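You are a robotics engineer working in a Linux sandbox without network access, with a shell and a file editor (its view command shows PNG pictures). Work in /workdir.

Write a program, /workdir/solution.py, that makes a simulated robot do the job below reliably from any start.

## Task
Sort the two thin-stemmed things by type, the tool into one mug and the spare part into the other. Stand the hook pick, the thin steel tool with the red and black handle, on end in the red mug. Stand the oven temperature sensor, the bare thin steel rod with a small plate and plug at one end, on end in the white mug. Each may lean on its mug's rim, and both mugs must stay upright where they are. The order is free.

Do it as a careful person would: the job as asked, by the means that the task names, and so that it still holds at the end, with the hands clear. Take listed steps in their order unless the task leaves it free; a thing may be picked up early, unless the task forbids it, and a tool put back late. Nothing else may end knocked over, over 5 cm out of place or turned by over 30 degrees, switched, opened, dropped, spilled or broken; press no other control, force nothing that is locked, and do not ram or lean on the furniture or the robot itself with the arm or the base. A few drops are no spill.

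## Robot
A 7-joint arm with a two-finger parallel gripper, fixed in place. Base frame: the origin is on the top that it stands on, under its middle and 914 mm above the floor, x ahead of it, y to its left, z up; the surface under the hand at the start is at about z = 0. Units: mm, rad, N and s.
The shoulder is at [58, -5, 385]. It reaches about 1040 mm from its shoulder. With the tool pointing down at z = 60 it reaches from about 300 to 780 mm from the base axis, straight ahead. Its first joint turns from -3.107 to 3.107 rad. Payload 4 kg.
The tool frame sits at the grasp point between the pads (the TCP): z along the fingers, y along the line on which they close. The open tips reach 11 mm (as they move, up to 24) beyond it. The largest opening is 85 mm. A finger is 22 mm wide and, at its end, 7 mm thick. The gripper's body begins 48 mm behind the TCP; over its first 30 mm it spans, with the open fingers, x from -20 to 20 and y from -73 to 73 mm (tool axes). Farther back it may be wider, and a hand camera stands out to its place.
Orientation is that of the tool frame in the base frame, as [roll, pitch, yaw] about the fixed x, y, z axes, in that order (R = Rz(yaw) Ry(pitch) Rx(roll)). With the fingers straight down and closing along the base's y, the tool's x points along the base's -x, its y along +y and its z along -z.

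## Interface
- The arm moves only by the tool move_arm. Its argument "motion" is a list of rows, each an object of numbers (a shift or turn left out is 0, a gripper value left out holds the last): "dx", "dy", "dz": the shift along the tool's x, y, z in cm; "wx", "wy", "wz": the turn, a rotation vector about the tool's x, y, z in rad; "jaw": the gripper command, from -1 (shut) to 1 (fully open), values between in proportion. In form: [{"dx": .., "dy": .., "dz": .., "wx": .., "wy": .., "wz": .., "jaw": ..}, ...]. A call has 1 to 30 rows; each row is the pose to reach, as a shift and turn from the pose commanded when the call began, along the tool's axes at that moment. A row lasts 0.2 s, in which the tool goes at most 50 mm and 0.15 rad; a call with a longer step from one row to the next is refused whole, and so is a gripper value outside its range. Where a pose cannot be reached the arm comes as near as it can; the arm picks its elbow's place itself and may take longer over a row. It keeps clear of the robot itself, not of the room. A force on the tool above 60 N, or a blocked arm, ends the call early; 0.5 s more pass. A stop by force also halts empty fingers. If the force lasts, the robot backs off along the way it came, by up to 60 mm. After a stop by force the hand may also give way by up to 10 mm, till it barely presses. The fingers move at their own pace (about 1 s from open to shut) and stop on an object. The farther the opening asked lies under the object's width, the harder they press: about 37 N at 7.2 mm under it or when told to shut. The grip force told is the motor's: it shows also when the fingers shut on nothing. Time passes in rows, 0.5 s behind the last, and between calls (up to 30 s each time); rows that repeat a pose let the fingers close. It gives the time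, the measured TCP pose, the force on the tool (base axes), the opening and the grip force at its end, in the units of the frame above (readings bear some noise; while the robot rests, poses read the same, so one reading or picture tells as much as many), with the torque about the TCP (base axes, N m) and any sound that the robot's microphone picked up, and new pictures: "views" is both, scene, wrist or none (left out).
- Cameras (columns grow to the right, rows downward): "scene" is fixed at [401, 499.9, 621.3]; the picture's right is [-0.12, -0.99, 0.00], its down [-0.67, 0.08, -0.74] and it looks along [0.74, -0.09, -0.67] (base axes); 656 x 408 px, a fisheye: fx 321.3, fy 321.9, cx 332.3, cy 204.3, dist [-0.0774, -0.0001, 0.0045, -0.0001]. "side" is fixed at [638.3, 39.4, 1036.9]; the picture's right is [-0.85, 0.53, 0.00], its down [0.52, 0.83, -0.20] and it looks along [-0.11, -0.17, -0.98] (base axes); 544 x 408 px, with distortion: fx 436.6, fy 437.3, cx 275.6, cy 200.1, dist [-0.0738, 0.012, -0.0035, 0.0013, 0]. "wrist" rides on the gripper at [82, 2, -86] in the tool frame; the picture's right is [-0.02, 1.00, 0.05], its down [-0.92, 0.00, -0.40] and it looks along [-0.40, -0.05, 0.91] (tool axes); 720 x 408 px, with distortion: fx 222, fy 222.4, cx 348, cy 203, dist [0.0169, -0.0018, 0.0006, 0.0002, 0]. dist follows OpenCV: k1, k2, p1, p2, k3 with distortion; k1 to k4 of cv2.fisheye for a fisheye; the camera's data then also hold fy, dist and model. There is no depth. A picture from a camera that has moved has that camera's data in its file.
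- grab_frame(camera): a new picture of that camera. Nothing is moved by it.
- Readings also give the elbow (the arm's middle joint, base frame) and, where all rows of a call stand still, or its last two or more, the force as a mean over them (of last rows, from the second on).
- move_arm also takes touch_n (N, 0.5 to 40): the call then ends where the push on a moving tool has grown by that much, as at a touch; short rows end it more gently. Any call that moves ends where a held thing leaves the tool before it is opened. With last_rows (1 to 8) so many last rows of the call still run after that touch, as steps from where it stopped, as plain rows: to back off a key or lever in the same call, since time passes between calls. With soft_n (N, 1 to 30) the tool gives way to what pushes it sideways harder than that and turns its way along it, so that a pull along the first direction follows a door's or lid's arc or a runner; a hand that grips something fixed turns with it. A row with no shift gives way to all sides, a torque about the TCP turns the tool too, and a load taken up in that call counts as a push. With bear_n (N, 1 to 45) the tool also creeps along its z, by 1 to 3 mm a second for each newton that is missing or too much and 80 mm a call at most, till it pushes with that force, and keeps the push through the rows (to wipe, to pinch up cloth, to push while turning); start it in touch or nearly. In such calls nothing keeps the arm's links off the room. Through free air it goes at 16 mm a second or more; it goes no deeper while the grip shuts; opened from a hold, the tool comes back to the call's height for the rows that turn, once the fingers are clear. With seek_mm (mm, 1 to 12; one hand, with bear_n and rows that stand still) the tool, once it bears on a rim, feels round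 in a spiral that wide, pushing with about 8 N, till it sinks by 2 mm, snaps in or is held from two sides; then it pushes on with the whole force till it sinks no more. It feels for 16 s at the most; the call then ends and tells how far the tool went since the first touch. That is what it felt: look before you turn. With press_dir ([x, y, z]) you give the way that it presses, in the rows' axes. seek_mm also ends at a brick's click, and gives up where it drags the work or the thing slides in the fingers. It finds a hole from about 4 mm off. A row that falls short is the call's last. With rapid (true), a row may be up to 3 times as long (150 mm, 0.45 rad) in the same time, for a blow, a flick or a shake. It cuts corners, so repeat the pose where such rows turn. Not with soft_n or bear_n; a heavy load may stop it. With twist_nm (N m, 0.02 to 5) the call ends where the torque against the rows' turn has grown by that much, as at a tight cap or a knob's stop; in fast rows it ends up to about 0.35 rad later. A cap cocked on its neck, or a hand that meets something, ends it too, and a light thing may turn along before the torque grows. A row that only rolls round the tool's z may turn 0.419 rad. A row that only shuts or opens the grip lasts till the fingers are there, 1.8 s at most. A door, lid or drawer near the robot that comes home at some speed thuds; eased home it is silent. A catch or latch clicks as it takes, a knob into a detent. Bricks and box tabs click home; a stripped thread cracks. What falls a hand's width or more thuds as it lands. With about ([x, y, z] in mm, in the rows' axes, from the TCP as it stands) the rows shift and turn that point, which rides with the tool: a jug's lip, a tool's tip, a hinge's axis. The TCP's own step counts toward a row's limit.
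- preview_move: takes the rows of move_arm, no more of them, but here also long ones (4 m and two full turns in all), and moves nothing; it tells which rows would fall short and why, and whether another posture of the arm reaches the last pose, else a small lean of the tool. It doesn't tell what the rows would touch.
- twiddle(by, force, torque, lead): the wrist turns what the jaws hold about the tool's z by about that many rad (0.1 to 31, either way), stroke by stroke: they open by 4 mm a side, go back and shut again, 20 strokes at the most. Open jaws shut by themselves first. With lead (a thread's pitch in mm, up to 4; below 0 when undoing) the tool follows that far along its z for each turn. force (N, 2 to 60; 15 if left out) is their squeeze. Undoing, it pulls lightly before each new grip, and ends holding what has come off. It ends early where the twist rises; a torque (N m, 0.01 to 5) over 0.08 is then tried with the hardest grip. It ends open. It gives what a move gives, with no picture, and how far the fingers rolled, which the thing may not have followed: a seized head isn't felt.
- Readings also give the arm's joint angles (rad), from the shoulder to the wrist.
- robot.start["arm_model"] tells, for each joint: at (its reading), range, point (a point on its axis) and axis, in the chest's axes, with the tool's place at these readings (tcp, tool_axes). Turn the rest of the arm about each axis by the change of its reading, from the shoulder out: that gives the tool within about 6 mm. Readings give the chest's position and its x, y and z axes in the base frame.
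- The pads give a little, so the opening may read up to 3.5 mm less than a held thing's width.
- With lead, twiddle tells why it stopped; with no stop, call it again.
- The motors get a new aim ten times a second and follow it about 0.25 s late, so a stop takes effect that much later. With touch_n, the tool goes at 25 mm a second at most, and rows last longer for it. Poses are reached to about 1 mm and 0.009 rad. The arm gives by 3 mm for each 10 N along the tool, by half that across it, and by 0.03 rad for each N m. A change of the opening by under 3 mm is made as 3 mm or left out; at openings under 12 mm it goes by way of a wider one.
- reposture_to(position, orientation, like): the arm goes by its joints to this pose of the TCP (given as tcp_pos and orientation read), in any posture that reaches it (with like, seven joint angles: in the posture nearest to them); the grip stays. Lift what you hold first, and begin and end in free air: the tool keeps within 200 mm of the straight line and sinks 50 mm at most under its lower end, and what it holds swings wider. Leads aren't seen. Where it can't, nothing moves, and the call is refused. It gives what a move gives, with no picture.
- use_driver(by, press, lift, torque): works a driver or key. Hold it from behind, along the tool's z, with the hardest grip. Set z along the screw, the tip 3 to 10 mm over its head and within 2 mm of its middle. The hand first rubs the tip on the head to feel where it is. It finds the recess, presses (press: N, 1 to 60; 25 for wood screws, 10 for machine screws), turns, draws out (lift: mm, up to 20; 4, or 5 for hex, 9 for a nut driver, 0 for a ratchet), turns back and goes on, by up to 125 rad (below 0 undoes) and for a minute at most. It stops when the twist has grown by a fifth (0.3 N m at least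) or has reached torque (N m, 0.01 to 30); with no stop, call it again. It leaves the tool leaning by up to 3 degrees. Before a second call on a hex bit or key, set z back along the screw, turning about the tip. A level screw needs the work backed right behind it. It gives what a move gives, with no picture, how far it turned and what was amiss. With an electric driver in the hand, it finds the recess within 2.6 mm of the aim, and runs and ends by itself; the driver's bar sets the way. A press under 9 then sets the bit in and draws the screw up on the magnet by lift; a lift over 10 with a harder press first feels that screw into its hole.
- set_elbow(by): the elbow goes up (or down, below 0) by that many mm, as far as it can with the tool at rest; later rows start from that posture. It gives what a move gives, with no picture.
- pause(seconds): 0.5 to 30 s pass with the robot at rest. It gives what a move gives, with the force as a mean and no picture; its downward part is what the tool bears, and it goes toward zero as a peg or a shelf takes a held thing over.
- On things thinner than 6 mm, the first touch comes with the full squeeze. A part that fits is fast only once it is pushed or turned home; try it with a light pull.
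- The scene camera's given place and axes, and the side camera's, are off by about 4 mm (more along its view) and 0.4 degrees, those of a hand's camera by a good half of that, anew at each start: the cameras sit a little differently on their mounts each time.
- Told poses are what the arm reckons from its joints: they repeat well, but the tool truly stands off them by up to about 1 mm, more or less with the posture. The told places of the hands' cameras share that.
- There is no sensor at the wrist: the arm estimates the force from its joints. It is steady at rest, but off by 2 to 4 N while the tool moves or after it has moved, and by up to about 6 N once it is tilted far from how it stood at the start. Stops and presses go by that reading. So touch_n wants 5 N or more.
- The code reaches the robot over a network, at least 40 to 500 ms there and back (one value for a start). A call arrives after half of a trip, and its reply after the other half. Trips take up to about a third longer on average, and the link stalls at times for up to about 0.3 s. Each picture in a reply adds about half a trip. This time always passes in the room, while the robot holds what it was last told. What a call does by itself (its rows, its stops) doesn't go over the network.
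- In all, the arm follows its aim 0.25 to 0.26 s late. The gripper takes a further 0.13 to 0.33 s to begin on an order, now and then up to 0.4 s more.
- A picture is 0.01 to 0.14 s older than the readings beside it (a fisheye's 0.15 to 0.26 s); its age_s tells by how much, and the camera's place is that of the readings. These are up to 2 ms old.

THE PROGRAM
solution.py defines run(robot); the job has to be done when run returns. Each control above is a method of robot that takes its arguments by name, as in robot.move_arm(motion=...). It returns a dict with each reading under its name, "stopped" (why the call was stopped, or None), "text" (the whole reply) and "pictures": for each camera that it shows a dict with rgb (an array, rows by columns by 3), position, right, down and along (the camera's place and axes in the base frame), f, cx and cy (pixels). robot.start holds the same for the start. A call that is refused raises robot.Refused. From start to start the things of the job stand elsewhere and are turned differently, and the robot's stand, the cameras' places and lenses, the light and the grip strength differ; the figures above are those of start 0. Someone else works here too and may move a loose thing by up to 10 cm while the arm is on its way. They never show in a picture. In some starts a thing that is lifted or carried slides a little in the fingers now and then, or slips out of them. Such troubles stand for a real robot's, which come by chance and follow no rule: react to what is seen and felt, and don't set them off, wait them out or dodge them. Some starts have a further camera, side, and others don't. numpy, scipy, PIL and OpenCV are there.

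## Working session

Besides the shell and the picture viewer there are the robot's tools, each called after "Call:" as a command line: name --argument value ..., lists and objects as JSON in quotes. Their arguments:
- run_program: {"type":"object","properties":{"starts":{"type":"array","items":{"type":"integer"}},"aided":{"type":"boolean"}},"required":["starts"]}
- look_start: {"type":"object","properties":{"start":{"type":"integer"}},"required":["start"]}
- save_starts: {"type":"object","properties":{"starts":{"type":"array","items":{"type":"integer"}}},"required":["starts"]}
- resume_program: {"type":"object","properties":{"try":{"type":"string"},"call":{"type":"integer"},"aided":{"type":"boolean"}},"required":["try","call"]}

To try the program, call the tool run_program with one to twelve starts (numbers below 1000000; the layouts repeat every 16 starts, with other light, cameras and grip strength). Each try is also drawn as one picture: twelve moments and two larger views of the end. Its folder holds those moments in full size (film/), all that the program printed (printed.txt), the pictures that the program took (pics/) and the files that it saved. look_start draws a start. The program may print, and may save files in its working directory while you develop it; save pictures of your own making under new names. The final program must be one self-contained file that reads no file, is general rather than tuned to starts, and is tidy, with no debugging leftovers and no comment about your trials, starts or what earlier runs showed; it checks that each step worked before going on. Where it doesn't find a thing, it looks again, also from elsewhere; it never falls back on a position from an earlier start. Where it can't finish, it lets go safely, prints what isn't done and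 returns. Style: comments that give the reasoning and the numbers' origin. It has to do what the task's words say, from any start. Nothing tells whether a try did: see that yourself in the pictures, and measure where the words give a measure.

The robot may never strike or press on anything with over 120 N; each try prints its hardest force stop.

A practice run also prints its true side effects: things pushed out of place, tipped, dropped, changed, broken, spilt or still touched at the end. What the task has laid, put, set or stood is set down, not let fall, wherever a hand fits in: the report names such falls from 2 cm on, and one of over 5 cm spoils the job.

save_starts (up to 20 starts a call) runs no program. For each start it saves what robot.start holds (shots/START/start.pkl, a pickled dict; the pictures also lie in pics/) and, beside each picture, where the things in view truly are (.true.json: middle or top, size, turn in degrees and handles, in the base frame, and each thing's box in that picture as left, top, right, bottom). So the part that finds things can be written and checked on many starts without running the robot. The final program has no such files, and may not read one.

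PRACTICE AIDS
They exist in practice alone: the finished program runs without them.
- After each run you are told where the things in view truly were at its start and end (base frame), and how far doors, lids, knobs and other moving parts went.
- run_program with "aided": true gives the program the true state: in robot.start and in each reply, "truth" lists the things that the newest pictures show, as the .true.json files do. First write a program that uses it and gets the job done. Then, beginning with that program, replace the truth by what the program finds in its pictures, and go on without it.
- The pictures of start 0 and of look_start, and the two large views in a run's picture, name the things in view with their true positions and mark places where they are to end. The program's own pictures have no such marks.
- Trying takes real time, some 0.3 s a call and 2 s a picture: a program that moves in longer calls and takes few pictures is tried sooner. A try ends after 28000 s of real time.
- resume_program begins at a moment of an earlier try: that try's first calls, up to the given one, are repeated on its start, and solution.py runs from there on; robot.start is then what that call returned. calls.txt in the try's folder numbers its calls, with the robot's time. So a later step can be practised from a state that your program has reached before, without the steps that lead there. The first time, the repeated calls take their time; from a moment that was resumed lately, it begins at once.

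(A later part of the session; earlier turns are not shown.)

Call:
run_program --starts '[320008,320009,320010,320011,320012,320013,320014,320015,320016,320017,320018,320019]'

```text
start 320008: the program ran to its end; ended at 287 s after 115 calls; force stops 0; side effects: none; picture: runs/034_start320008/film.png
truly, at the start (base frame, mm): hook pick middle [311.0, -602.0, 5.0], turned -130.0 degrees; mug middle [357.0, -297.0, 42.0], turned 123.0 degrees; oven temperature sensor middle [295.0, -735.0, 1.0], turned 60.0 degrees; mug middle [155.0, -470.0, 42.0], turned 45.0 degrees; driver chuck middle [403.0, -415.0, 193.0], turned to -0.0 degrees (shut 0.0, open 360.0); impact driver middle [487.0, -410.0, 136.0], turned -177.0 degrees; battery pack middle [492.0, -410.0, 15.0], turned -177.0 degrees; range knob middle [442.0, -514.0, 10.0], turned 148.0 degrees; milk frother middle [-122.0, -515.0, 164.0], turned -173.0 degrees
truly, at the end (base frame, mm): hook pick middle [332.0, -321.0, 103.0], turned -164.0 degrees; mug middle [357.0, -297.0, 42.0], turned 123.0 degrees; oven temperature sensor middle [130.0, -505.0, 82.0], turned 60.0 degrees; mug middle [155.0, -470.0, 42.0], turned 45.0 degrees; direction switch middle [487.0, -406.0, 169.0], slid to -4.0 (shut -4.0, open 4.0); driver chuck middle [403.0, -415.0, 193.0], turned to -0.0 degrees (shut 0.0, open 360.0); driver trigger middle [468.0, -411.0, 150.0], slid to -0.0 (shut 0.0, open 7.0); impact driver middle [487.0, -410.0, 136.0], turned -177.0 degrees; battery pack release button middle [548.0, -407.0, 22.0], turned to -0.0 degrees (shut 0.0, open 14.0)
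truly, parts that move: driver chuck turns from 0 (shut) to 360 (open) degrees: -0 at the start, -0 to -0 on the way, -0 at the end; direction switch slides from -4 (shut) to 4 (open) mm: -4 at the start, -4 to -4 on the way, -4 at the end; driver trigger slides from 0 (shut) to 7 (open) mm: -0 at the start, -0 to -0 on the way, -0 at the end; battery pack release button turns from 0 (shut) to 14 (open) degrees: -0 at the start, -0 to -0 on the way, -0 at the end; microwave start key slides from 0 (shut) to 2 (open) mm: -0 at the start, -0 to -0 on the way, -0 at the end; microwave nine key slides from 0 (shut) to 2 (open) mm: -0 at the start, -0 to -0 on the way, -0 at the end; microwave six key slides from 0 (shut) to 2 (open) mm: -0 at the start, -0 to -0 on the way, -0 at the end; microwave zero key slides from 0 (shut) to 2 (open) mm: -0 at the start, -0 to -0 on the way, -0 at the end

start 320009: the program ran to its end; ended at 301 s after 122 calls; force stops 0; side effects: none; picture: runs/034_start320009/film.png
truly, at the start (base frame, mm): hook pick middle [648.0, -253.0, 6.0], turned -79.0 degrees; mug middle [507.0, -25.0, 43.0], turned -64.0 degrees; oven temperature sensor middle [745.0, -285.0, 2.0], turned 101.0 degrees; mug middle [443.0, -254.0, 43.0], turned -166.0 degrees; driver chuck middle [543.0, 33.0, 194.0], turned to -0.0 degrees (shut 0.0, open 360.0); impact driver middle [624.0, 11.0, 136.0], turned 165.0 degrees; battery pack middle [629.0, 10.0, 16.0], turned 165.0 degrees; battery pack release button middle [683.0, -4.0, 23.0], turned to -0.0 degrees (shut 0.0, open 14.0); knob bezel middle [739.0, 27.0, 0.0], turned -168.0 degrees; range knob middle [735.0, -60.0, 11.0], turned -150.0 degrees
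truly, at the end (base frame, mm): hook pick middle [467.0, -26.0, 104.0], turned -143.0 degrees; mug middle [507.0, -25.0, 43.0], turned -64.0 degrees; oven temperature sensor middle [469.0, -276.0, 85.0], turned 105.0 degrees; mug middle [443.0, -254.0, 43.0], turned -166.0 degrees; driver chuck middle [543.0, 33.0, 194.0], turned to -0.0 degrees (shut 0.0, open 360.0); driver trigger middle [605.0, 16.0, 151.0], slid to -0.0 (shut 0.0, open 7.0); direction switch middle [626.0, 15.0, 170.0], slid to -4.0 (shut -4.0, open 4.0); impact driver middle [624.0, 11.0, 136.0], turned 165.0 degrees; battery pack middle [629.0, 10.0, 16.0], turned 165.0 degrees
truly, parts that move: driver chuck turns from 0 (shut) to 360 (open) degrees: -0 at the start, -0 to -0 on the way, -0 at the end; battery pack release button turns from 0 (shut) to 14 (open) degrees: -0 at the start, -0 to -0 on the way, -0 at the end; direction switch slides from -4 (shut) to 4 (open) mm: -4 at the start, -4 to -4 on the way, -4 at the end; driver trigger slides from 0 (shut) to 7 (open) mm: -0 at the start, -0 to -0 on the way, -0 at the end; microwave start key slides from 0 (shut) to 2 (open) mm: -0 at the start, -0 to -0 on the way, -0 at the end; microwave nine key slides from 0 (shut) to 2 (open) mm: -0 at the start, -0 to -0 on the way, -0 at the end; microwave six key slides from 0 (shut) to 2 (open) mm: -0 at the start, -0 to -0 on the way, -0 at the end; microwave zero key slides from 0 (shut) to 2 (open) mm: -0 at the start, -0 to -0 on the way, -0 at the end

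start 320010: the program ran to its end; ended at 18 s after 12 calls; force stops 0; side effects: none; picture: runs/034_start320010/film.png
truly, at the start (base frame, mm): hook pick middle [675.0, -128.0, 9.0], turned -66.0 degrees; mug middle [474.0, 96.0, 46.0], turned -177.0 degrees; oven temperature sensor middle [833.0, -194.0, 5.0], turned 101.0 degrees; mug middle [453.0, -46.0, 46.0], turned 55.0 degrees; driver chuck middle [588.0, 92.0, 197.0], turned to -0.0 degrees (shut 0.0, open 360.0); corkscrew button middle [239.0, -364.0, 220.0], slid to -0.0 (shut 0.0, open 2.0); frother button middle [364.0, -404.0, 208.0], slid to -0.0 (shut 0.0, open 2.0); driver trigger middle [636.0, 136.0, 154.0], slid to -0.0 (shut 0.0, open 7.0); direction switch middle [648.0, 152.0, 173.0], slid to -4.0 (shut -4.0, open 4.0); milk frother middle [344.0, -398.0, 168.0], turned -155.0 degrees; electric corkscrew middle [249.0, -378.0, 163.0], turned -144.0 degrees; impact driver middle [650.0, 149.0, 140.0], turned -138.0 degrees; mixer head middle [54.0, -316.0, 238.0], turned to -0.0 degrees (shut 0.0, open 45.0)
truly, at the end (base frame, mm): hook pick middle [675.0, -128.0, 9.0], turned -66.0 degrees; mug middle [474.0, 96.0, 46.0], turned -177.0 degrees; oven temperature sensor middle [833.0, -194.0, 5.0], turned 101.0 degrees; mug middle [453.0, -46.0, 46.0], turned 55.0 degrees; driver chuck middle [588.0, 92.0, 197.0], turned to -0.0 degrees (shut 0.0, open 360.0); corkscrew button middle [239.0, -364.0, 220.0], slid to -0.0 (shut 0.0, open 2.0); driver trigger middle [636.0, 136.0, 154.0], slid to -0.0 (shut 0.0, open 7.0); direction switch middle [648.0, 152.0, 173.0], slid to -4.0 (shut -4.0, open 4.0); mixer head middle [54.0, -316.0, 238.0], turned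 to -0.0 degrees (shut 0.0, open 45.0)
truly, parts that move: driver chuck turns from 0 (shut) to 360 (open) degrees: -0 at the start, -0 to -0 on the way, -0 at the end; corkscrew button slides from 0 (shut) to 2 (open) mm: -0 at the start, -0 to -0 on the way, -0 at the end; frother button slides from 0 (shut) to 2 (open) mm: -0 at the start, -0 to -0 on the way, -0 at the end; driver trigger slides from 0 (shut) to 7 (open) mm: -0 at the start, -0 to -0 on the way, -0 at the end; direction switch slides from -4 (shut) to 4 (open) mm: -4 at the start, -4 to -4 on the way, -4 at the end; mixer head turns from 0 (shut) to 45 (open) degrees: -0 at the start, -0 to -0 on the way, -0 at the end
Starting over: a move was refused: it found no way there; nothing moved.
Starting over: a move was refused: it found no way there; nothing moved.
Starting over: a move was refused: it found no way there; nothing moved.
Starting over: a move was refused: it found no way there; nothing moved.
Starting over: a move was refused: it found no way there; nothing moved.
Starting over: a move was refused: it found no way there; nothing moved.
Starting over: a move was refused: it found no way there; nothing moved.
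Starting over: a move was refused: it found no way there; nothing moved.
Starting over: a move was refused: it found no way there; nothing moved.
Starting over: a move was refused: it found no way there; nothing moved.
Stopped: a move was refused: it found no way there; nothing moved.
Not done: the oven temperature sensor is not seen standing in the white mug.
Not done: the hook pick is not seen standing in the red mug.

start 320011: the program ran to its end; ended at 351 s after 142 calls; force stops 0; side effects: none; picture: runs/034_start320011/film.png
truly, at the start (base frame, mm): hook pick middle [656.0, -128.0, 4.0], turned -57.0 degrees; mug middle [475.0, 64.0, 41.0], turned -70.0 degrees; oven temperature sensor middle [807.0, -199.0, 0.0], turned 79.0 degrees; mug middle [448.0, -105.0, 41.0], turned -174.0 degrees; driver chuck middle [589.0, 80.0, 192.0], turned to -0.0 degrees (shut 0.0, open 360.0); direction switch middle [650.0, 140.0, 168.0], slid to -4.0 (shut -4.0, open 4.0); driver trigger middle [637.0, 123.0, 149.0], slid to -0.0 (shut 0.0, open 7.0); impact driver middle [652.0, 136.0, 134.0], turned -138.0 degrees; battery pack middle [655.0, 139.0, 14.0], turned -138.0 degrees; range knob middle [684.0, 43.0, 9.0], turned -131.0 degrees; battery pack release button middle [697.0, 176.0, 21.0], turned to -0.0 degrees (shut 0.0, open 14.0); knob bezel middle [722.0, 105.0, -2.0], turned -137.0 degrees; range knob middle [771.0, 36.0, 9.0], turned -167.0 degrees
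truly, at the end (base frame, mm): hook pick middle [449.0, 47.0, 99.0], turned -118.0 degrees; mug middle [475.0, 64.0, 41.0], turned -70.0 degrees; oven temperature sensor middle [480.0, -128.0, 85.0], turned 120.0 degrees; mug middle [448.0, -105.0, 41.0], turned -175.0 degrees; driver chuck middle [589.0, 80.0, 192.0], turned to -0.0 degrees (shut 0.0, open 360.0); direction switch middle [650.0, 140.0, 168.0], slid to -4.0 (shut -4.0, open 4.0); driver trigger middle [637.0, 123.0, 149.0], slid to -0.0 (shut 0.0, open 7.0); impact driver middle [652.0, 136.0, 134.0], turned -138.0 degrees
truly, parts that move: driver chuck turns from 0 (shut) to 360 (open) degrees: -0 at the start, -0 to -0 on the way, -0 at the end; direction switch slides from -4 (shut) to 4 (open) mm: -4 at the start, -4 to -4 on the way, -4 at the end; driver trigger slides from 0 (shut) to 7 (open) mm: -0 at the start, -0 to -0 on the way, -0 at the end; battery pack release button turns from 0 (shut) to 14 (open) degrees: -0 at the start, -0 to -0 on the way, -0 at the end; microwave start key slides from 0 (shut) to 2 (open) mm: -0 at the start, -0 to -0 on the way, -0 at the end; microwave nine key slides from 0 (shut) to 2 (open) mm: -0 at the start, -0 to -0 on the way, -0 at the end; microwave zero key slides from 0 (shut) to 2 (open) mm: -0 at the start, -0 to -0 on the way, -0 at the end; pliers handle turns from 0 (shut) to 32 (open) degrees: 0 at the start, 0 to 0 on the way, 0 at the end
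Looking again: the oven temperature sensor slipped out of the fingers.
Looking again: the oven temperature sensor slipped out of the fingers.
Looking again: a move ended early: the held thing left the tool; the commanded pose is now the measured one.

start 320012: the program ran to its end; ended at 397 s after 144 calls; force stops 0; side effects: none; picture: runs/034_start320012/film.png
truly, at the start (base frame, mm): hook pick middle [701.0, -162.0, 9.0], turned -51.0 degrees; mug middle [494.0, 21.0, 47.0], turned 49.0 degrees; oven temperature sensor middle [863.0, -238.0, 5.0], turned 106.0 degrees; mug middle [472.0, -128.0, 47.0], turned -177.0 degrees; driver chuck middle [602.0, 29.0, 197.0], turned to -0.0 degrees (shut 0.0, open 360.0); driver trigger middle [646.0, 76.0, 154.0], slid to -0.0 (shut 0.0, open 7.0); direction switch middle [656.0, 94.0, 173.0], slid to -4.0 (shut -4.0, open 4.0); impact driver middle [659.0, 91.0, 140.0], turned -133.0 degrees; battery pack middle [662.0, 94.0, 19.0], turned -133.0 degrees; milk frother middle [342.0, -433.0, 168.0], turned 172.0 degrees; battery pack release button middle [700.0, 135.0, 26.0], turned to -0.0 degrees (shut 0.0, open 14.0); electric corkscrew middle [257.0, -400.0, 163.0], turned -147.0 degrees; range knob middle [749.0, 33.0, 14.0], turned -142.0 degrees; range knob middle [779.0, -28.0, 14.0], turned 166.0 degrees
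truly, at the end (base frame, mm): hook pick middle [491.0, -27.0, 110.0], turned -74.0 degrees; mug middle [494.0, 21.0, 47.0], turned 51.0 degrees; oven temperature sensor middle [502.0, -152.0, 88.0], turned 120.0 degrees; mug middle [472.0, -128.0, 47.0], turned -177.0 degrees; driver chuck middle [602.0, 29.0, 197.0], turned to -0.0 degrees (shut 0.0, open 360.0); direction switch middle [656.0, 94.0, 173.0], slid to -4.0 (shut -4.0, open 4.0); driver trigger middle [646.0, 76.0, 154.0], slid to -0.0 (shut 0.0, open 7.0); impact driver middle [659.0, 91.0, 140.0], turned -133.0 degrees
truly, parts that move: driver chuck turns from 0 (shut) to 360 (open) degrees: -0 at the start, -0 to -0 on the way, -0 at the end; driver trigger slides from 0 (shut) to 7 (open) mm: -0 at the start, -0 to -0 on the way, -0 at the end; direction switch slides from -4 (shut) to 4 (open) mm: -4 at the start, -4 to -4 on the way, -4 at the end; battery pack release button turns from 0 (shut) to 14 (open) degrees: -0 at the start, -0 to -0 on the way, -0 at the end; pliers handle turns from 0 (shut) to 32 (open) degrees: -0 at the start, -0 to -0 on the way, -0 at the end; pan drawer slides from 0 (shut) to 400 (open) mm: 0 at the start, 0 to 0 on the way, 0 at the end; mixer head turns from 0 (shut) to 45 (open) degrees: -0 at the start, -0 to -0 on the way, -0 at the end; baking drawer slides from 0 (shut) to 400 (open) mm: 0 at the start, 0 to 0 on the way, 0 at the end
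Looking again: the fingers missed the oven temperature sensor.

start 320013: the program ran to its end; ended at 348 s after 127 calls; force stops 0; side effects: none; picture: runs/034_start320013/film.png
truly, at the start (base frame, mm): hook pick middle [642.0, -175.0, 0.0], turned -63.0 degrees; mug middle [446.0, -10.0, 38.0], turned -121.0 degrees; oven temperature sensor middle [846.0, -213.0, -4.0], turned 83.0 degrees; mug middle [432.0, -143.0, 38.0], turned -177.0 degrees; driver chuck middle [580.0, 37.0, 188.0], turned to -0.0 degrees (shut 0.0, open 360.0); direction switch middle [643.0, 94.0, 164.0], slid to -4.0 (shut -4.0, open 4.0); driver trigger middle [630.0, 78.0, 145.0], slid to -0.0 (shut 0.0, open 7.0); impact driver middle [645.0, 90.0, 131.0], turned -141.0 degrees; battery pack middle [648.0, 93.0, 10.0], turned -141.0 degrees; range knob middle [676.0, -10.0, 4.0], turned -118.0 degrees; knob bezel middle [735.0, 43.0, -6.0], turned -157.0 degrees; range knob middle [777.0, -20.0, 4.0], turned 150.0 degrees; knob bezel middle [797.0, 119.0, -6.0], turned -97.0 degrees; pliers middle [823.0, 45.0, -3.0], turned 147.0 degrees; pliers handle middle [844.0, 56.0, -4.0], turned to -0.0 degrees (shut 0.0, open 32.0)
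truly, at the end (base frame, mm): hook pick middle [451.0, -32.0, 98.0], turned -101.0 degrees; mug middle [446.0, -10.0, 38.0], turned -122.0 degrees; oven temperature sensor middle [426.0, -158.0, 80.0], turned 30.0 degrees; mug middle [432.0, -143.0, 38.0], turned -177.0 degrees; driver chuck middle [580.0, 37.0, 188.0], turned to -0.0 degrees (shut 0.0, open 360.0); direction switch middle [643.0, 94.0, 164.0], slid to -4.0 (shut -4.0, open 4.0); driver trigger middle [630.0, 78.0, 145.0], slid to -0.0 (shut 0.0, open 7.0); impact driver middle [645.0, 90.0, 131.0], turned -141.0 degrees; battery pack middle [648.0, 93.0, 10.0], turned -141.0 degrees
truly, parts that move: driver chuck turns from 0 (shut) to 360 (open) degrees: -0 at the start, -0 to -0 on the way, -0 at the end; direction switch slides from -4 (shut) to 4 (open) mm: -4 at the start, -4 to -4 on the way, -4 at the end; driver trigger slides from 0 (shut) to 7 (open) mm: -0 at the start, -0 to -0 on the way, -0 at the end; pliers handle turns from 0 (shut) to 32 (open) degrees: -0 at the start, -0 to -0 on the way, -0 at the end; battery pack release button turns from 0 (shut) to 14 (open) degrees: -0 at the start, -0 to -0 on the way, -0 at the end; microwave start key slides from 0 (shut) to 2 (open) mm: -0 at the start, -0 to -0 on the way, -0 at the end; microwave nine key slides from 0 (shut) to 2 (open) mm: -0 at the start, -0 to -0 on the way, -0 at the end; microwave six key slides from 0 (shut) to 2 (open) mm: -0 at the start, -0 to -0 on the way, -0 at the end
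Looking again: the oven temperature sensor is not where it was.

start 320014: the program ran to its end; ended at 239 s after 99 calls; force stops 0; side effects: none; picture: runs/034_start320014/film.png
truly, at the start (base frame, mm): hook pick middle [319.0, -487.0, 7.0], turned -124.0 degrees; mug middle [327.0, -205.0, 44.0], turned -53.0 degrees; oven temperature sensor middle [380.0, -635.0, 3.0], turned 158.0 degrees; mug middle [146.0, -338.0, 44.0], turned 60.0 degrees; direction switch middle [465.0, -271.0, 171.0], slid to -4.0 (shut -4.0, open 4.0); driver chuck middle [381.0, -257.0, 195.0], turned to -0.0 degrees (shut 0.0, open 360.0); impact driver middle [463.0, -275.0, 138.0], turned 168.0 degrees; battery pack middle [468.0, -276.0, 17.0], turned 168.0 degrees; knob bezel middle [524.0, -350.0, 1.0], turned -169.0 degrees; range knob middle [474.0, -392.0, 11.0], turned 177.0 degrees; knob bezel middle [627.0, -396.0, 1.0], turned -152.0 degrees; pliers middle [581.0, -424.0, 4.0], turned 101.0 degrees; pliers handle middle [605.0, -432.0, 4.0], turned to 0.0 degrees (shut 0.0, open 32.0)
truly, at the end (base frame, mm): hook pick middle [279.0, -183.0, 104.0], turned 168.0 degrees; mug middle [327.0, -205.0, 44.0], turned -53.0 degrees; oven temperature sensor middle [113.0, -340.0, 85.0], turned -31.0 degrees; mug middle [146.0, -338.0, 44.0], turned 60.0 degrees; driver chuck middle [381.0, -257.0, 195.0], turned to -0.0 degrees (shut 0.0, open 360.0); direction switch middle [465.0, -271.0, 171.0], slid to -4.0 (shut -4.0, open 4.0); impact driver middle [463.0, -275.0, 138.0], turned 168.0 degrees; battery pack release button middle [523.0, -288.0, 24.0], turned to -0.0 degrees (shut 0.0, open 14.0); battery pack middle [468.0, -276.0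, 17.0], turned 168.0 degrees
truly, parts that move: direction switch slides from -4 (shut) to 4 (open) mm: -4 at the start, -4 to -4 on the way, -4 at the end; driver chuck turns from 0 (shut) to 360 (open) degrees: -0 at the start, -0 to -0 on the way, -0 at the end; pliers handle turns from 0 (shut) to 32 (open) degrees: 0 at the start, 0 to 0 on the way, 0 at the end; microwave start key slides from 0 (shut) to 2 (open) mm: -0 at the start, -0 to -0 on the way, -0 at the end; microwave nine key slides from 0 (shut) to 2 (open) mm: -0 at the start, -0 to -0 on the way, -0 at the end; driver trigger slides from 0 (shut) to 7 (open) mm: -0 at the start, -0 to -0 on the way, -0 at the end; battery pack release button turns from 0 (shut) to 14 (open) degrees: -0 at the start, -0 to -0 on the way, -0 at the end; microwave eight key slides from 0 (shut) to 2 (open) mm: -0 at the start, -0 to -0 on the way, -0 at the end

start 320015: the program ran to its end; ended at 398 s after 143 calls; force stops 0; side effects: none; picture: runs/034_start320015/film.png
truly, at the start (base frame, mm): hook pick middle [559.0, -212.0, 7.0], turned -86.0 degrees; mug middle [379.0, -43.0, 45.0], turned -119.0 degrees; oven temperature sensor middle [740.0, -220.0, 3.0], turned -106.0 degrees; mug middle [354.0, -166.0, 45.0], turned 180.0 degrees; driver chuck middle [464.0, 29.0, 195.0], turned to -0.0 degrees (shut 0.0, open 360.0); direction switch middle [547.0, 45.0, 171.0], slid to -4.0 (shut -4.0, open 4.0); driver trigger middle [528.0, 39.0, 152.0], slid to -0.0 (shut 0.0, open 7.0); impact driver middle [547.0, 41.0, 138.0], turned -172.0 degrees; battery pack middle [551.0, 42.0, 17.0], turned -172.0 degrees; battery pack release button middle [607.0, 50.0, 24.0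], turned to -0.0 degrees (shut 0.0, open 14.0); knob bezel middle [653.0, 25.0, 1.0], turned -130.0 degrees; range knob middle [622.0, -76.0, 12.0], turned -149.0 degrees; range knob middle [700.0, -27.0, 12.0], turned 138.0 degrees; knob bezel middle [758.0, 53.0, 1.0], turned -94.0 degrees; pliers middle [757.0, -3.0, 4.0], turned 144.0 degrees
truly, at the end (base frame, mm): hook pick middle [350.0, -33.0, 105.0], turned -168.0 degrees; mug middle [379.0, -43.0, 45.0], turned -119.0 degrees; oven temperature sensor middle [353.0, -186.0, 86.0], turned 46.0 degrees; mug middle [354.0, -166.0, 45.0], turned 180.0 degrees; driver chuck middle [464.0, 29.0, 195.0], turned to -0.0 degrees (shut 0.0, open 360.0); direction switch middle [547.0, 45.0, 171.0], slid to -4.0 (shut -4.0, open 4.0); driver trigger middle [528.0, 39.0, 152.0], slid to -0.0 (shut 0.0, open 7.0); impact driver middle [547.0, 41.0, 138.0], turned -172.0 degrees; battery pack middle [551.0, 42.0, 17.0], turned -172.0 degrees; battery pack release button middle [607.0, 50.0, 24.0], turned to -0.0 degrees (shut 0.0, open 14.0)
truly, parts that move: driver chuck turns from 0 (shut) to 360 (open) degrees: -0 at the start, -0 to -0 on the way, -0 at the end; direction switch slides from -4 (shut) to 4 (open) mm: -4 at the start, -4 to -4 on the way, -4 at the end; driver trigger slides from 0 (shut) to 7 (open) mm: -0 at the start, -0 to -0 on the way, -0 at the end; battery pack release button turns from 0 (shut) to 14 (open) degrees: -0 at the start, -0 to -0 on the way, -0 at the end; plate wall cupboard door turns from 0 (shut) to 105 (open) degrees: 0 at the start, 0 to 0 on the way, 0 at the end; microwave start key slides from 0 (shut) to 2 (open) mm: -0 at the start, -0 to -0 on the way, -0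 at the end; microwave nine key slides from 0 (shut) to 2 (open) mm: -0 at the start, -0 to -0 on the way, -0 at the end; microwave six key slides from 0 (shut) to 2 (open) mm: -0 at the start, -0 to -0 on the way, -0 at the end
Looking again: the oven temperature sensor slipped out of the fingers.
Looking again: the oven temperature sensor slipped out of the fingers.

start 320016: the program ran to its end; ended at 279 s after 117 calls; force stops 0; side effects: none; picture: runs/034_start320016/film.png
truly, at the start (base frame, mm): hook pick middle [660.0, -227.0, 10.0], turned -84.0 degrees; mug middle [489.0, 14.0, 47.0], turned -177.0 degrees; oven temperature sensor middle [861.0, -187.0, 6.0], turned -93.0 degrees; mug middle [466.0, -107.0, 47.0], turned -72.0 degrees; driver chuck middle [573.0, 32.0, 198.0], turned to -0.0 degrees (shut 0.0, open 360.0); corkscrew button middle [217.0, -392.0, 221.0], slid to -0.0 (shut 0.0, open 2.0); electric corkscrew middle [218.0, -409.0, 164.0], turned -179.0 degrees; milk frother middle [293.0, -459.0, 169.0], turned 154.0 degrees; driver trigger middle [635.0, 48.0, 155.0], slid to -0.0 (shut 0.0, open 7.0); direction switch middle [654.0, 56.0, 174.0], slid to -4.0 (shut -4.0, open 4.0); mixer head middle [34.0, -336.0, 238.0], turned to -0.0 degrees (shut 0.0, open 45.0); mixer dust cover middle [34.0, -308.0, 152.0], turned 179.0 degrees; impact driver middle [654.0, 52.0, 140.0], turned -166.0 degrees; corkscrew cradle middle [217.0, -391.0, 70.0], turned -179.0 degrees; frother stand middle [293.0, -459.0, 77.0], turned 154.0 degrees; steel mixing bowl middle [35.0, -289.0, 101.0], turned 179.0 degrees
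truly, at the end (base frame, mm): hook pick middle [476.0, -6.0, 109.0], turned -148.0 degrees; mug middle [489.0, 14.0, 47.0], turned -177.0 degrees; oven temperature sensor middle [434.0, -99.0, 89.0], turned 15.0 degrees; mug middle [466.0, -107.0, 47.0], turned -72.0 degrees; driver chuck middle [573.0, 32.0, 198.0], turned to -0.0 degrees (shut 0.0, open 360.0); direction switch middle [654.0, 56.0, 174.0], slid to -4.0 (shut -4.0, open 4.0); driver trigger middle [635.0, 48.0, 155.0], slid to -0.0 (shut 0.0, open 7.0); impact driver middle [654.0, 52.0, 140.0], turned -166.0 degrees
truly, parts that move: driver chuck turns from 0 (shut) to 360 (open) degrees: -0 at the start, -0 to -0 on the way, -0 at the end; corkscrew button slides from 0 (shut) to 2 (open) mm: -0 at the start, -0 to -0 on the way, -0 at the end; driver trigger slides from 0 (shut) to 7 (open) mm: -0 at the start, -0 to -0 on the way, -0 at the end; direction switch slides from -4 (shut) to 4 (open) mm: -4 at the start, -4 to -4 on the way, -4 at the end; mixer head turns from 0 (shut) to 45 (open) degrees: -0 at the start, -0 to -0 on the way, -0 at the end; pliers handle turns from 0 (shut) to 32 (open) degrees: -0 at the start, -0 to -0 on the way, -0 at the end; battery pack release button turns from 0 (shut) to 14 (open) degrees: -0 at the start, -0 to -0 on the way, -0 at the end; pan drawer slides from 0 (shut) to 400 (open) mm: 0 at the start, 0 to 0 on the way, 0 at the end

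start 320017: the program ran to its end; ended at 302 s after 122 calls; force stops 0; side effects: none; picture: runs/034_start320017/film.png
truly, at the start (base frame, mm): hook pick middle [591.0, -236.0, 7.0], turned -75.0 degrees; mug middle [470.0, 68.0, 44.0], turned -167.0 degrees; oven temperature sensor middle [769.0, -225.0, 3.0], turned 68.0 degrees; mug middle [458.0, -78.0, 44.0], turned 59.0 degrees; direction switch middle [622.0, 35.0, 171.0], slid to -4.0 (shut -4.0, open 4.0); driver chuck middle [554.0, -16.0, 195.0], turned to -0.0 degrees (shut 0.0, open 360.0); driver trigger middle [608.0, 20.0, 152.0], slid to -0.0 (shut 0.0, open 7.0); impact driver middle [624.0, 31.0, 137.0], turned -146.0 degrees; battery pack middle [628.0, 34.0, 17.0], turned -146.0 degrees
truly, at the end (base frame, mm): hook pick middle [472.0, 38.0, 106.0], turned -118.0 degrees; mug middle [470.0, 68.0, 44.0], turned -167.0 degrees; oven temperature sensor middle [433.0, -119.0, 88.0], turned 53.0 degrees; mug middle [458.0, -78.0, 44.0], turned 59.0 degrees; driver chuck middle [554.0, -16.0, 195.0], turned to -0.0 degrees (shut 0.0, open 360.0); direction switch middle [622.0, 35.0, 171.0], slid to -4.0 (shut -4.0, open 4.0); driver trigger middle [608.0, 20.0, 152.0], slid to -0.0 (shut 0.0, open 7.0); impact driver middle [624.0, 31.0, 137.0], turned -146.0 degrees
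truly, parts that move: direction switch slides from -4 (shut) to 4 (open) mm: -4 at the start, -4 to -4 on the way, -4 at the end; driver chuck turns from 0 (shut) to 360 (open) degrees: -0 at the start, -0 to -0 on the way, -0 at the end; driver trigger slides from 0 (shut) to 7 (open) mm: -0 at the start, -0 to -0 on the way, -0 at the end; battery pack release button turns from 0 (shut) to 14 (open) degrees: -0 at the start, -0 to -0 on the way, -0 at the end; microwave six key slides from 0 (shut) to 2 (open) mm: -0 at the start, -0 to -0 on the way, -0 at the end; microwave three key slides from 0 (shut) to 2 (open) mm: -0 at the start, -0 to -0 on the way, -0 at the end; microwave five key slides from 0 (shut) to 2 (open) mm: -0 at the start, -0 to -0 on the way, -0 at the end; microwave half-minute key slides from 0 (shut) to 2 (open) mm: -0 at the start, -0 to -0 on the way, -0 at the end

start 320018: the program ran to its end; ended at 427 s after 177 calls; force stops 0; side effects: none; picture: runs/034_start320018/film.png
truly, at the start (base frame, mm): hook pick middle [697.0, -147.0, 9.0], turned -58.0 degrees; mug middle [511.0, 90.0, 47.0], turned -14.0 degrees; oven temperature sensor middle [799.0, -269.0, 5.0], turned 104.0 degrees; mug middle [482.0, -141.0, 47.0], turned -51.0 degrees; driver chuck middle [619.0, 60.0, 197.0], turned to -0.0 degrees (shut 0.0, open 360.0); direction switch middle [681.0, 119.0, 173.0], slid to -4.0 (shut -4.0, open 4.0); driver trigger middle [669.0, 103.0, 154.0], slid to -0.0 (shut 0.0, open 7.0); impact driver middle [683.0, 115.0, 140.0], turned -139.0 degrees
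truly, at the end (base frame, mm): hook pick middle [486.0, 58.0, 108.0], turned -103.0 degrees; mug middle [511.0, 90.0, 47.0], turned -14.0 degrees; oven temperature sensor middle [491.0, -145.0, 88.0], turned 135.0 degrees; mug middle [482.0, -141.0, 47.0], turned -51.0 degrees; driver chuck middle [619.0, 60.0, 197.0], turned to -0.0 degrees (shut 0.0, open 360.0); direction switch middle [681.0, 119.0, 173.0], slid to -4.0 (shut -4.0, open 4.0); driver trigger middle [669.0, 103.0, 154.0], slid to -0.0 (shut 0.0, open 7.0); impact driver middle [683.0, 115.0, 140.0], turned -139.0 degrees
truly, parts that move: driver chuck turns from 0 (shut) to 360 (open) degrees: -0 at the start, -0 to -0 on the way, -0 at the end; direction switch slides from -4 (shut) to 4 (open) mm: -4 at the start, -4 to -4 on the way, -4 at the end; driver trigger slides from 0 (shut) to 7 (open) mm: -0 at the start, -0 to -0 on the way, -0 at the end; microwave start key slides from 0 (shut) to 2 (open) mm: -0 at the start, -0 to -0 on the way, -0 at the end; microwave nine key slides from 0 (shut) to 2 (open) mm: -0 at the start, -0 to -0 on the way, -0 at the end; microwave zero key slides from 0 (shut) to 2 (open) mm: -0 at the start, -0 to -0 on the way, -0 at the end; battery pack release button turns from 0 (shut) to 14 (open) degrees: -0 at the start, -0 to -0 on the way, -0 at the end; microwave six key slides from 0 (shut) to 2 (open) mm: -0 at the start, -0 to -0 on the way, -0 at the end
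Looking again: the oven temperature sensor slipped out of the fingers.
Looking again: the hook pick slipped out of the fingers.
Looking again: the hook pick slipped out of the fingers.

start 320019: the program ran to its end; ended at 278 s after 108 calls; force stops 0; side effects: none; picture: runs/034_start320019/film.png
truly, at the start (base frame, mm): hook pick middle [679.0, -197.0, 8.0], turned -88.0 degrees; mug middle [520.0, 67.0, 45.0], turned -120.0 degrees; oven temperature sensor middle [826.0, -271.0, 4.0], turned 94.0 degrees; mug middle [472.0, -145.0, 45.0], turned -143.0 degrees; driver chuck middle [599.0, 91.0, 196.0], turned to -0.0 degrees (shut 0.0, open 360.0); driver trigger middle [664.0, 84.0, 153.0], slid to -0.0 (shut 0.0, open 7.0); impact driver middle [683.0, 82.0, 139.0], turned 174.0 degrees; battery pack middle [687.0, 82.0, 18.0], turned 174.0 degrees; range knob middle [718.0, -30.0, 12.0], turned -158.0 degrees; battery pack release button middle [743.0, 76.0, 25.0], turned to -0.0 degrees (shut 0.0, open 14.0); knob bezel middle [790.0, 6.0, 2.0], turned -154.0 degrees
truly, at the end (base frame, mm): hook pick middle [499.0, 60.0, 105.0], turned -145.0 degrees; mug middle [520.0, 67.0, 45.0], turned -120.0 degrees; oven temperature sensor middle [499.0, -152.0, 82.0], turned 120.0 degrees; mug middle [472.0, -144.0, 45.0], turned -142.0 degrees; driver chuck middle [599.0, 91.0, 196.0], turned to -0.0 degrees (shut 0.0, open 360.0); driver trigger middle [664.0, 84.0, 153.0], slid to -0.0 (shut 0.0, open 7.0); direction switch middle [684.0, 86.0, 172.0], slid to -4.0 (shut -4.0, open 4.0); impact driver middle [683.0, 82.0, 139.0], turned 174.0 degrees
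truly, parts that move: driver chuck turns from 0 (shut) to 360 (open) degrees: -0 at the start, -0 to -0 on the way, -0 at the end; driver trigger slides from 0 (shut) to 7 (open) mm: -0 at the start, -0 to -0 on the way, -0 at the end; battery pack release button turns from 0 (shut) to 14 (open) degrees: -0 at the start, -0 to -0 on the way, -0 at the end; direction switch slides from -4 (shut) to 4 (open) mm: -4 at the start, -4 to -4 on the way, -4 at the end; pliers handle turns from 0 (shut) to 32 (open) degrees: -0 at the start, -0 to -0 on the way, -0 at the end; pan drawer slides from 0 (shut) to 400 (open) mm: 0 at the start, 0 to 0 on the way, 0 at the end; mixer whisk turns from 0 (shut) to 360 (open) degrees: -0 at the start, -0 to -0 on the way, -0 at the end; baking drawer slides from 0 (shut) to 400 (open) mm: 0 at the start, 0 to 0 on the way, 0 at the end
Looking again: the oven temperature sensor slipped out of the fingers.
```

```bash
cd /workdir && cat runs/034_start320010/calls.txt | cut -c1-400 && cat runs/034_start320010/printed.txt | head -30 && ls runs/034_start320010 && cat parts/f_motion.py
```

```text
1 2.7 s reposture_to
Starting over: a move was refused: it found no way there; nothing moved.
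Starting over: a move was refused: it found no way there; nothing moved.
Starting over: a move was refused: it found no way there; nothing moved.
Starting over: a move was refused: it found no way there; nothing moved.
Starting over: a move was refused: it found no way there; nothing moved.
Starting over: a move was refused: it found no way there; nothing moved.
Starting over: a move was refused: it found no way there; nothing moved.
Starting over: a move was refused: it found no way there; nothing moved.
Starting over: a move was refused: it found no way there; nothing moved.
Starting over: a move was refused: it found no way there; nothing moved.
Stopped: a move was refused: it found no way there; nothing moved.
Not done: the oven temperature sensor is not seen standing in the white mug.
Not done: the hook pick is not seen standing in the red mug.
calls.txt
film
film.png
pics
printed.txt
solution.py
# -------------------------------------------------------------------- motion

class Hand:
    """Moves the arm through the room, and knows what is in its fingers."""

    ROOMY = 14   # clearance asked for on the way; the room is known to about 8
    DOUBT = 13   # how far from the depth that pictures give a touch may come
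    EMPTY = 1.5  # the fingers hold nothing under this opening, half of the thinner stem

    def __init__(self, robot):
        self.robot = robot
        self.arm = Arm(robot.start)
        self.reading = robot.start
        self.tcp, self.tool = tool_pose(robot.start)  # as last commanded
        self.lens = View(robot.start)
        self.eye = (self.lens.eye - self.tcp) @ self.tool
        self.eye_axes = self.lens.axes @ self.tool
        self.room = None
        self.load = None  # (Thing, Pose in the tool frame)
        self.random = np.random.default_rng(0)

    @property
    def posture(self):
        return np.array(self.reading["joint angles"], float)

    def balls(self, opening):
        """Balls (x, y, z, radius in the tool frame) that cover the hand; the
        first twelve are the fingers' pads."""
        gap, tip = opening / 2, tip_reach(opening)
        pads = [(x, side * (gap + 4), tip - back, 6)
                for x in (-6, 6) for side in (-1, 1) for back in (4, 15, 27)]
        pairs = [(0, gap + 10, tip - 45, 18), (0, 0.45 * gap + 32, -52, 24),  # linkage
                 (58, 28, -152, 29)]                                          # arm's own camera
        body = [(0, 0, -72, 34), (-30, 0, -102, 31), (55, 0, -120, 16),
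                (*(self.eye - 13 * self.eye_axes[2]), 24)]
        wrist = [(0, 0, z, 45) for z in (-110, -150, -190, -230)]
        return np.array(pads + pairs + [(x, -y, z, r) for x, y, z, r in pairs] + body + wrist)

    def clearance(self, q, opening=None, load=None, ignore=(), touching=False):
        """The least gap round the robot in each posture. With touching, the pads
        and the load may be on the counter."""
        tcp, tool, joints, axes = self.arm.forward(q)
        balls = self.balls(self.reading["width"] if opening is None else opening)
        low_balls = 12
        if load:
            thing, hold = load
            along = np.linspace(8, thing.length, 16)
            balls = np.vstack([np.c_[hold.at(along), np.maximum(thing.radius(along), 6)], balls])
            low_balls += len(along)
        points = tcp[:, None] + balls[:, :3] @ tool.transpose(0, 2, 1)
        over_counter = points[..., 2] - self.room.height
        if touching:
            over_counter[:, :low_balls] = np.inf
        gap = np.min([over_counter, self.room.fittings(points), self.room.loose(points, ignore),
                      post_distance(points, self.arm.shoulder + 250 * UP, 110),   # own column
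                      box_distance(points, (-110, -150, 0), (135, 215, 110))], 0)  # and stand
        shoulder, elbow, wrist = joints[:, 1], joints[:, 3], joints[:, 5]
        links = ([(shoulder + t * (elbow - shoulder), 60) for t in (0.4, 0.6, 0.8)]
                 + [(elbow + t * (wrist - elbow), 52) for t in (0.2, 0.36, 0.52, 0.68, 0.84)]
                 + [(elbow + side * 26 * axes[:, 3], 55) for side in (-1, 1)]
                 + [(wrist + side * 22 * axes[:, 5], 44) for side in (-1, 1)]
                 + [(wrist + 45 * tool[:, :, 2], 54)])
        points = np.stack([point for point, _ in links], 1)
        link_gap = np.min([self.room.fittings(points), self.room.loose(points, ignore),
                           points[..., 2] - self.room.height,
                           post_distance(points, (-52, 167, 2000), 45)], 0)       # camera mast
        return np.minimum((gap - balls[:, 3]).min(1), (link_gap - [r for _, r in links]).min(1))

    def exposure(self, q):
        """How far, each way, the load is beyond where it could fall without harm:
        low over the middle of the counter, and not over the wrong mug."""
        if not self.load:
            return np.zeros((len(q), 0))
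        (thing, hold), room = self.load, self.room
        tcp, tool, _, _ = self.arm.forward(q)
        middle = room.to_room(tcp + tool @ hold.at(70))
        wrong, = (room.to_room(mug.top) for colour, mug in room.mugs.items() if colour != thing.mug)
        return np.c_[(330, -470) - middle[:, :2], middle - (room.end - 120, -130, 220),
                     80 - np.linalg.norm((middle - wrong)[:, :2], axis=1)]

    def travel(self, a, b):
        """Roughly how far the hand goes between postures."""
        return np.linalg.norm((a - b) * Arm.LEVER, axis=-1)

    def route(self, goal, leeway):
        """Postures between which the joints can run straight to the goal, or None."""
        ends = np.array([self.posture, goal])
        at_ends = self.clearance(ends, load=self.load) - 1
        allowed = np.maximum(self.exposure(ends).max(0) + 25, 0) + leeway

        def passable(q):
            # The way may be as tight as an end is, but only near that end.
            needed = (at_ends + 0.04 * self.travel(q[:, None], ends)).min(1)
            roomy = self.clearance(q, load=self.load) >= np.minimum(needed, self.ROOMY)
            return roomy & (self.exposure(q) < allowed).all(1)

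        def advance(a, b):
            """The last passable posture on the way from a to b."""
            way = np.linspace(a, b, int(self.travel(a, b) / 10) + 2)
            good = passable(way)
            return b if good.all() else way[max(good.argmin() - 2, 0)]

        def clear(a, b):
            return advance(a, b) is b

        path = list(ends) if clear(*ends) else self._grow_trees(ends, passable, advance)
        if path is None:
            return None
        for _ in range(3):  # cut the corners, then drop the stops that are not needed
            for _ in range(25 * (len(path) > 2)):
                i, j = sorted(self.random.choice(len(path) - 1, 2, replace=False))
                a, b = (path[k] + self.random.random() * (path[k + 1] - path[k]) for k in (i, j))
                if clear(a, b):
                    path[i + 1:j + 1] = [a, b]
            for i in range(len(path) - 2, 0, -1):
                if clear(path[i - 1], path[i + 1]):
                    del path[i]
        return path

    def _grow_trees(self, ends, passable, advance):
        """Grow a tree from each end towards random postures, those on the least
        detour first, until the two meet (RRT-Connect)."""
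        part, spread = self.random.random((2, 5000, 1))
        between = ends[0] + part * (ends[1] - ends[0])
        targets = between + self.random.normal(0, 350 * spread / Arm.LEVER)
        # Free space is a low slab, so the hand is turned widely but shifted little.
        tcp = self.arm.forward(between)[0] + self.random.normal(50 * UP, 100 * spread * (1, 1, 0.6))
        targets, good = self.arm.follow(targets, tcp, self.arm.forward(targets)[1])
        targets = targets[good & passable(targets)]
        targets = targets[np.argsort(self.travel(targets[:, None], ends).sum(1))]
        trees = [[[end]] for end in ends]  # each a list of paths from its end

        def grow(tree, target):
            path = tree[self.travel(np.array([path[-1] for path in tree]), target).argmin()]
            reached = advance(path[-1], target)
            if self.travel(reached, path[-1]) > 15:
                tree.append(path + [reached])
            return path + [reached]

        for turn, target in enumerate(targets):
            own = grow(trees[turn % 2], target)
            other = grow(trees[1 - turn % 2], own[-1])
            if np.allclose(own[-1], other[-1]):
                path = own + other[-2::-1]
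                return path[::-1] if turn % 2 else path
        return None

    def _arrived(self, reading, tcp, tool):
        """Keep the reading; rows count from the aim, unless the arm fell short."""
        self.reading = reading
        at, turned = tool_pose(reading)
        reached = (not reading["stopped"] and np.linalg.norm(at - tcp) < 4
                   and np.abs(turned - tool).max() < 0.03)
        self.tcp, self.tool = (tcp, tool) if reached else (at, turned)
        if self.load and reading["width"] < self.EMPTY:
            (thing, hold), self.load = self.load, None
            lost = Pose(at + turned @ hold.foot, turned @ hold.axis)
            x, y, _ = lost.at(thing.length / 2)
            self.room.things[thing] = thing.lying(x, y, lost.yaw, self.room.height)
            raise Astray(f"the {thing.name} slipped out of the fingers")
        return reached

    def go(self, postures, costs):
        """Go to the cheapest posture that a clear route leads to; gives its index.
        Each time that no route is found, a load may swing wider on the next."""
        costs = np.array(costs, float)
        for leeway in (0, 30, 70, 150) if len(costs) else ():
            best = costs.argmin()
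            path = self.route(postures[best], leeway)
            if path:
                for a, b in zip(path, path[1:]):
                    # In short legs reposture_to has no cause to choose a way of its own.
                    for q in np.linspace(a, b, int(self.travel(a, b) / 350) + 2)[1:]:
                        self._take_posture(q)
                return best
            costs[self.travel(postures, postures[best]) < 400] += 3000
        raise Setback("there is no clear way for the arm")

    def _take_posture(self, q):
        tcp, tool = self.arm.pose(q)
        try:
            reading = self.robot.reposture_to(
                position=tcp.tolist(), like=q.tolist(),
                orientation=Rotation.from_matrix(tool).as_euler("xyz").tolist())
        except self.robot.Refused as refusal:
            raise Setback(f"a move was refused: {refusal}")
        if not self._arrived(reading, tcp, tool):
            # The robot may stop for a slip as late as in the move after it.
            slip = not self.load and "held thing" in str(reading["stopped"])
            raise (Astray if slip else Setback)(f"a move ended early: {reading['stopped']}")

    def glide(self, tcp, tool=None, step=25.0, **options):
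        """Go straight to a pose nearby, step mm in a row. Tells if it arrived."""
        tool = self.tool if tool is None else tool
        shift = (tcp - self.tcp) @ self.tool
        turn = Rotation.from_matrix(self.tool.T @ tool).as_rotvec()
        count = int(min(max(np.linalg.norm(shift) / step, np.linalg.norm(turn) / 0.08), 29)) + 1
        rows = [dict(zip(("dx", "dy", "dz", "wx", "wy", "wz"), row.tolist()))
                for row in np.linspace(0, np.r_[shift / 10, turn], count + 1)[1:]]
        return self._arrived(self.robot.move_arm(motion=rows, **options), tcp, tool)

    def lower(self, tcp, tool, down):
        """Go down until something is felt; tells how far beyond tcp that was.

        6 N lies just over the error of the force reading. At 1 mm a row, the
        arm's lag adds only about 4 N to that."""
        self.glide(tcp - self.DOUBT * down, tool, step=5, touch_n=9)
        for _ in range(2):  # the force's error may feign a touch, so an early one is tried again
            if (self.tcp - tcp) @ down < -3:
                self.glide(tcp + (self.DOUBT + 1) * down, tool, step=1, touch_n=6)
        return (self.tcp - tcp) @ down

    def jaws(self, opening):
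        """Drive the fingers to an opening; their command spans 0 to 85."""
        row = {"jaw": float(np.clip(opening / 42.5 - 1, -1, 1))}
        self._arrived(self.robot.move_arm(motion=[row, row]), self.tcp, self.tool)

    def look(self):
        """A picture at rest; the still row lets the arm settle and gives its pose."""
        self._arrived(self.robot.move_arm(motion=[{"dx": 0.0}], views="wrist"), self.tcp, self.tool)
        return View(self.reading)

    def in_picture(self, local):
        """Which points (tool frame) show in the picture above the fingers."""
        pixels = self.lens.project(self.lens.tcp + local @ self.lens.tool.T)
        tips = self.lens.project(self.lens.tcp + self.lens.tool @ (11, 0, 11))
        return ((pixels > 12) & (pixels < (self.lens.size[0] - 12, tips[1]))).all(-1)

    def in_sight(self, tcp, tool, points):
        """The share of the points that each pose shows with nothing in front of them."""
        local = (points - tcp[:, None]) @ tool
        shown = self.in_picture(local)
        if self.load:  # it covers a strip down the picture's middle
            shown &= np.abs(unit(local - self.eye)[..., 1]) > 0.14
        if self.room.mugs:
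            eye = (tcp + tool @ self.eye)[:, None]
            rays = points + np.multiply.outer(np.linspace(0.15, 0.85, 11), eye - points)
            shown &= (self.room.loose(rays, self.room.things) > 0).all(0)
        return shown.mean(-1)

    def look_from(self, eye, points, leeway=40, then=None):
        """Look at the points from near eye, in a posture that is close at hand
        and, where one is given, close to the posture that comes then."""
        count, askance = (1500, 0.35) if self.load else (500, 0.15)
        stray = self.random.normal(0, leeway, (count, 3))
        straight = unit(points.mean(0) - eye - stray)
        along = unit(straight + self.random.normal(0, askance, (count, 3)))
        right = unit(np.cross(heading(self.random.uniform(0, 2 * np.pi, count)), along))
        tool = np.stack([right, np.cross(along, right), along], 2) @ self.eye_axes
        tcp = eye + stray - tool @ self.eye
        cost = (3000 * (1 - self.in_sight(tcp, tool, points))
                + 150 * np.linalg.norm(stray, axis=1) / leeway)
        q, index = self.arm.solve(tcp, tool)
        good = self.clearance(q, load=self.load) > self.ROOMY + 6
        if not good.any() and leeway < 100:
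            return self.look_from(eye, points, 2 * leeway, then)
        q = q[good]
        cost = (cost[index[good]] + self.travel(q, self.posture)
                + 10 * np.maximum(self.exposure(q), 0).sum(1))
        self.go(q, cost if then is None else cost + 2 * self.travel(q, then))
        return self.look()
```

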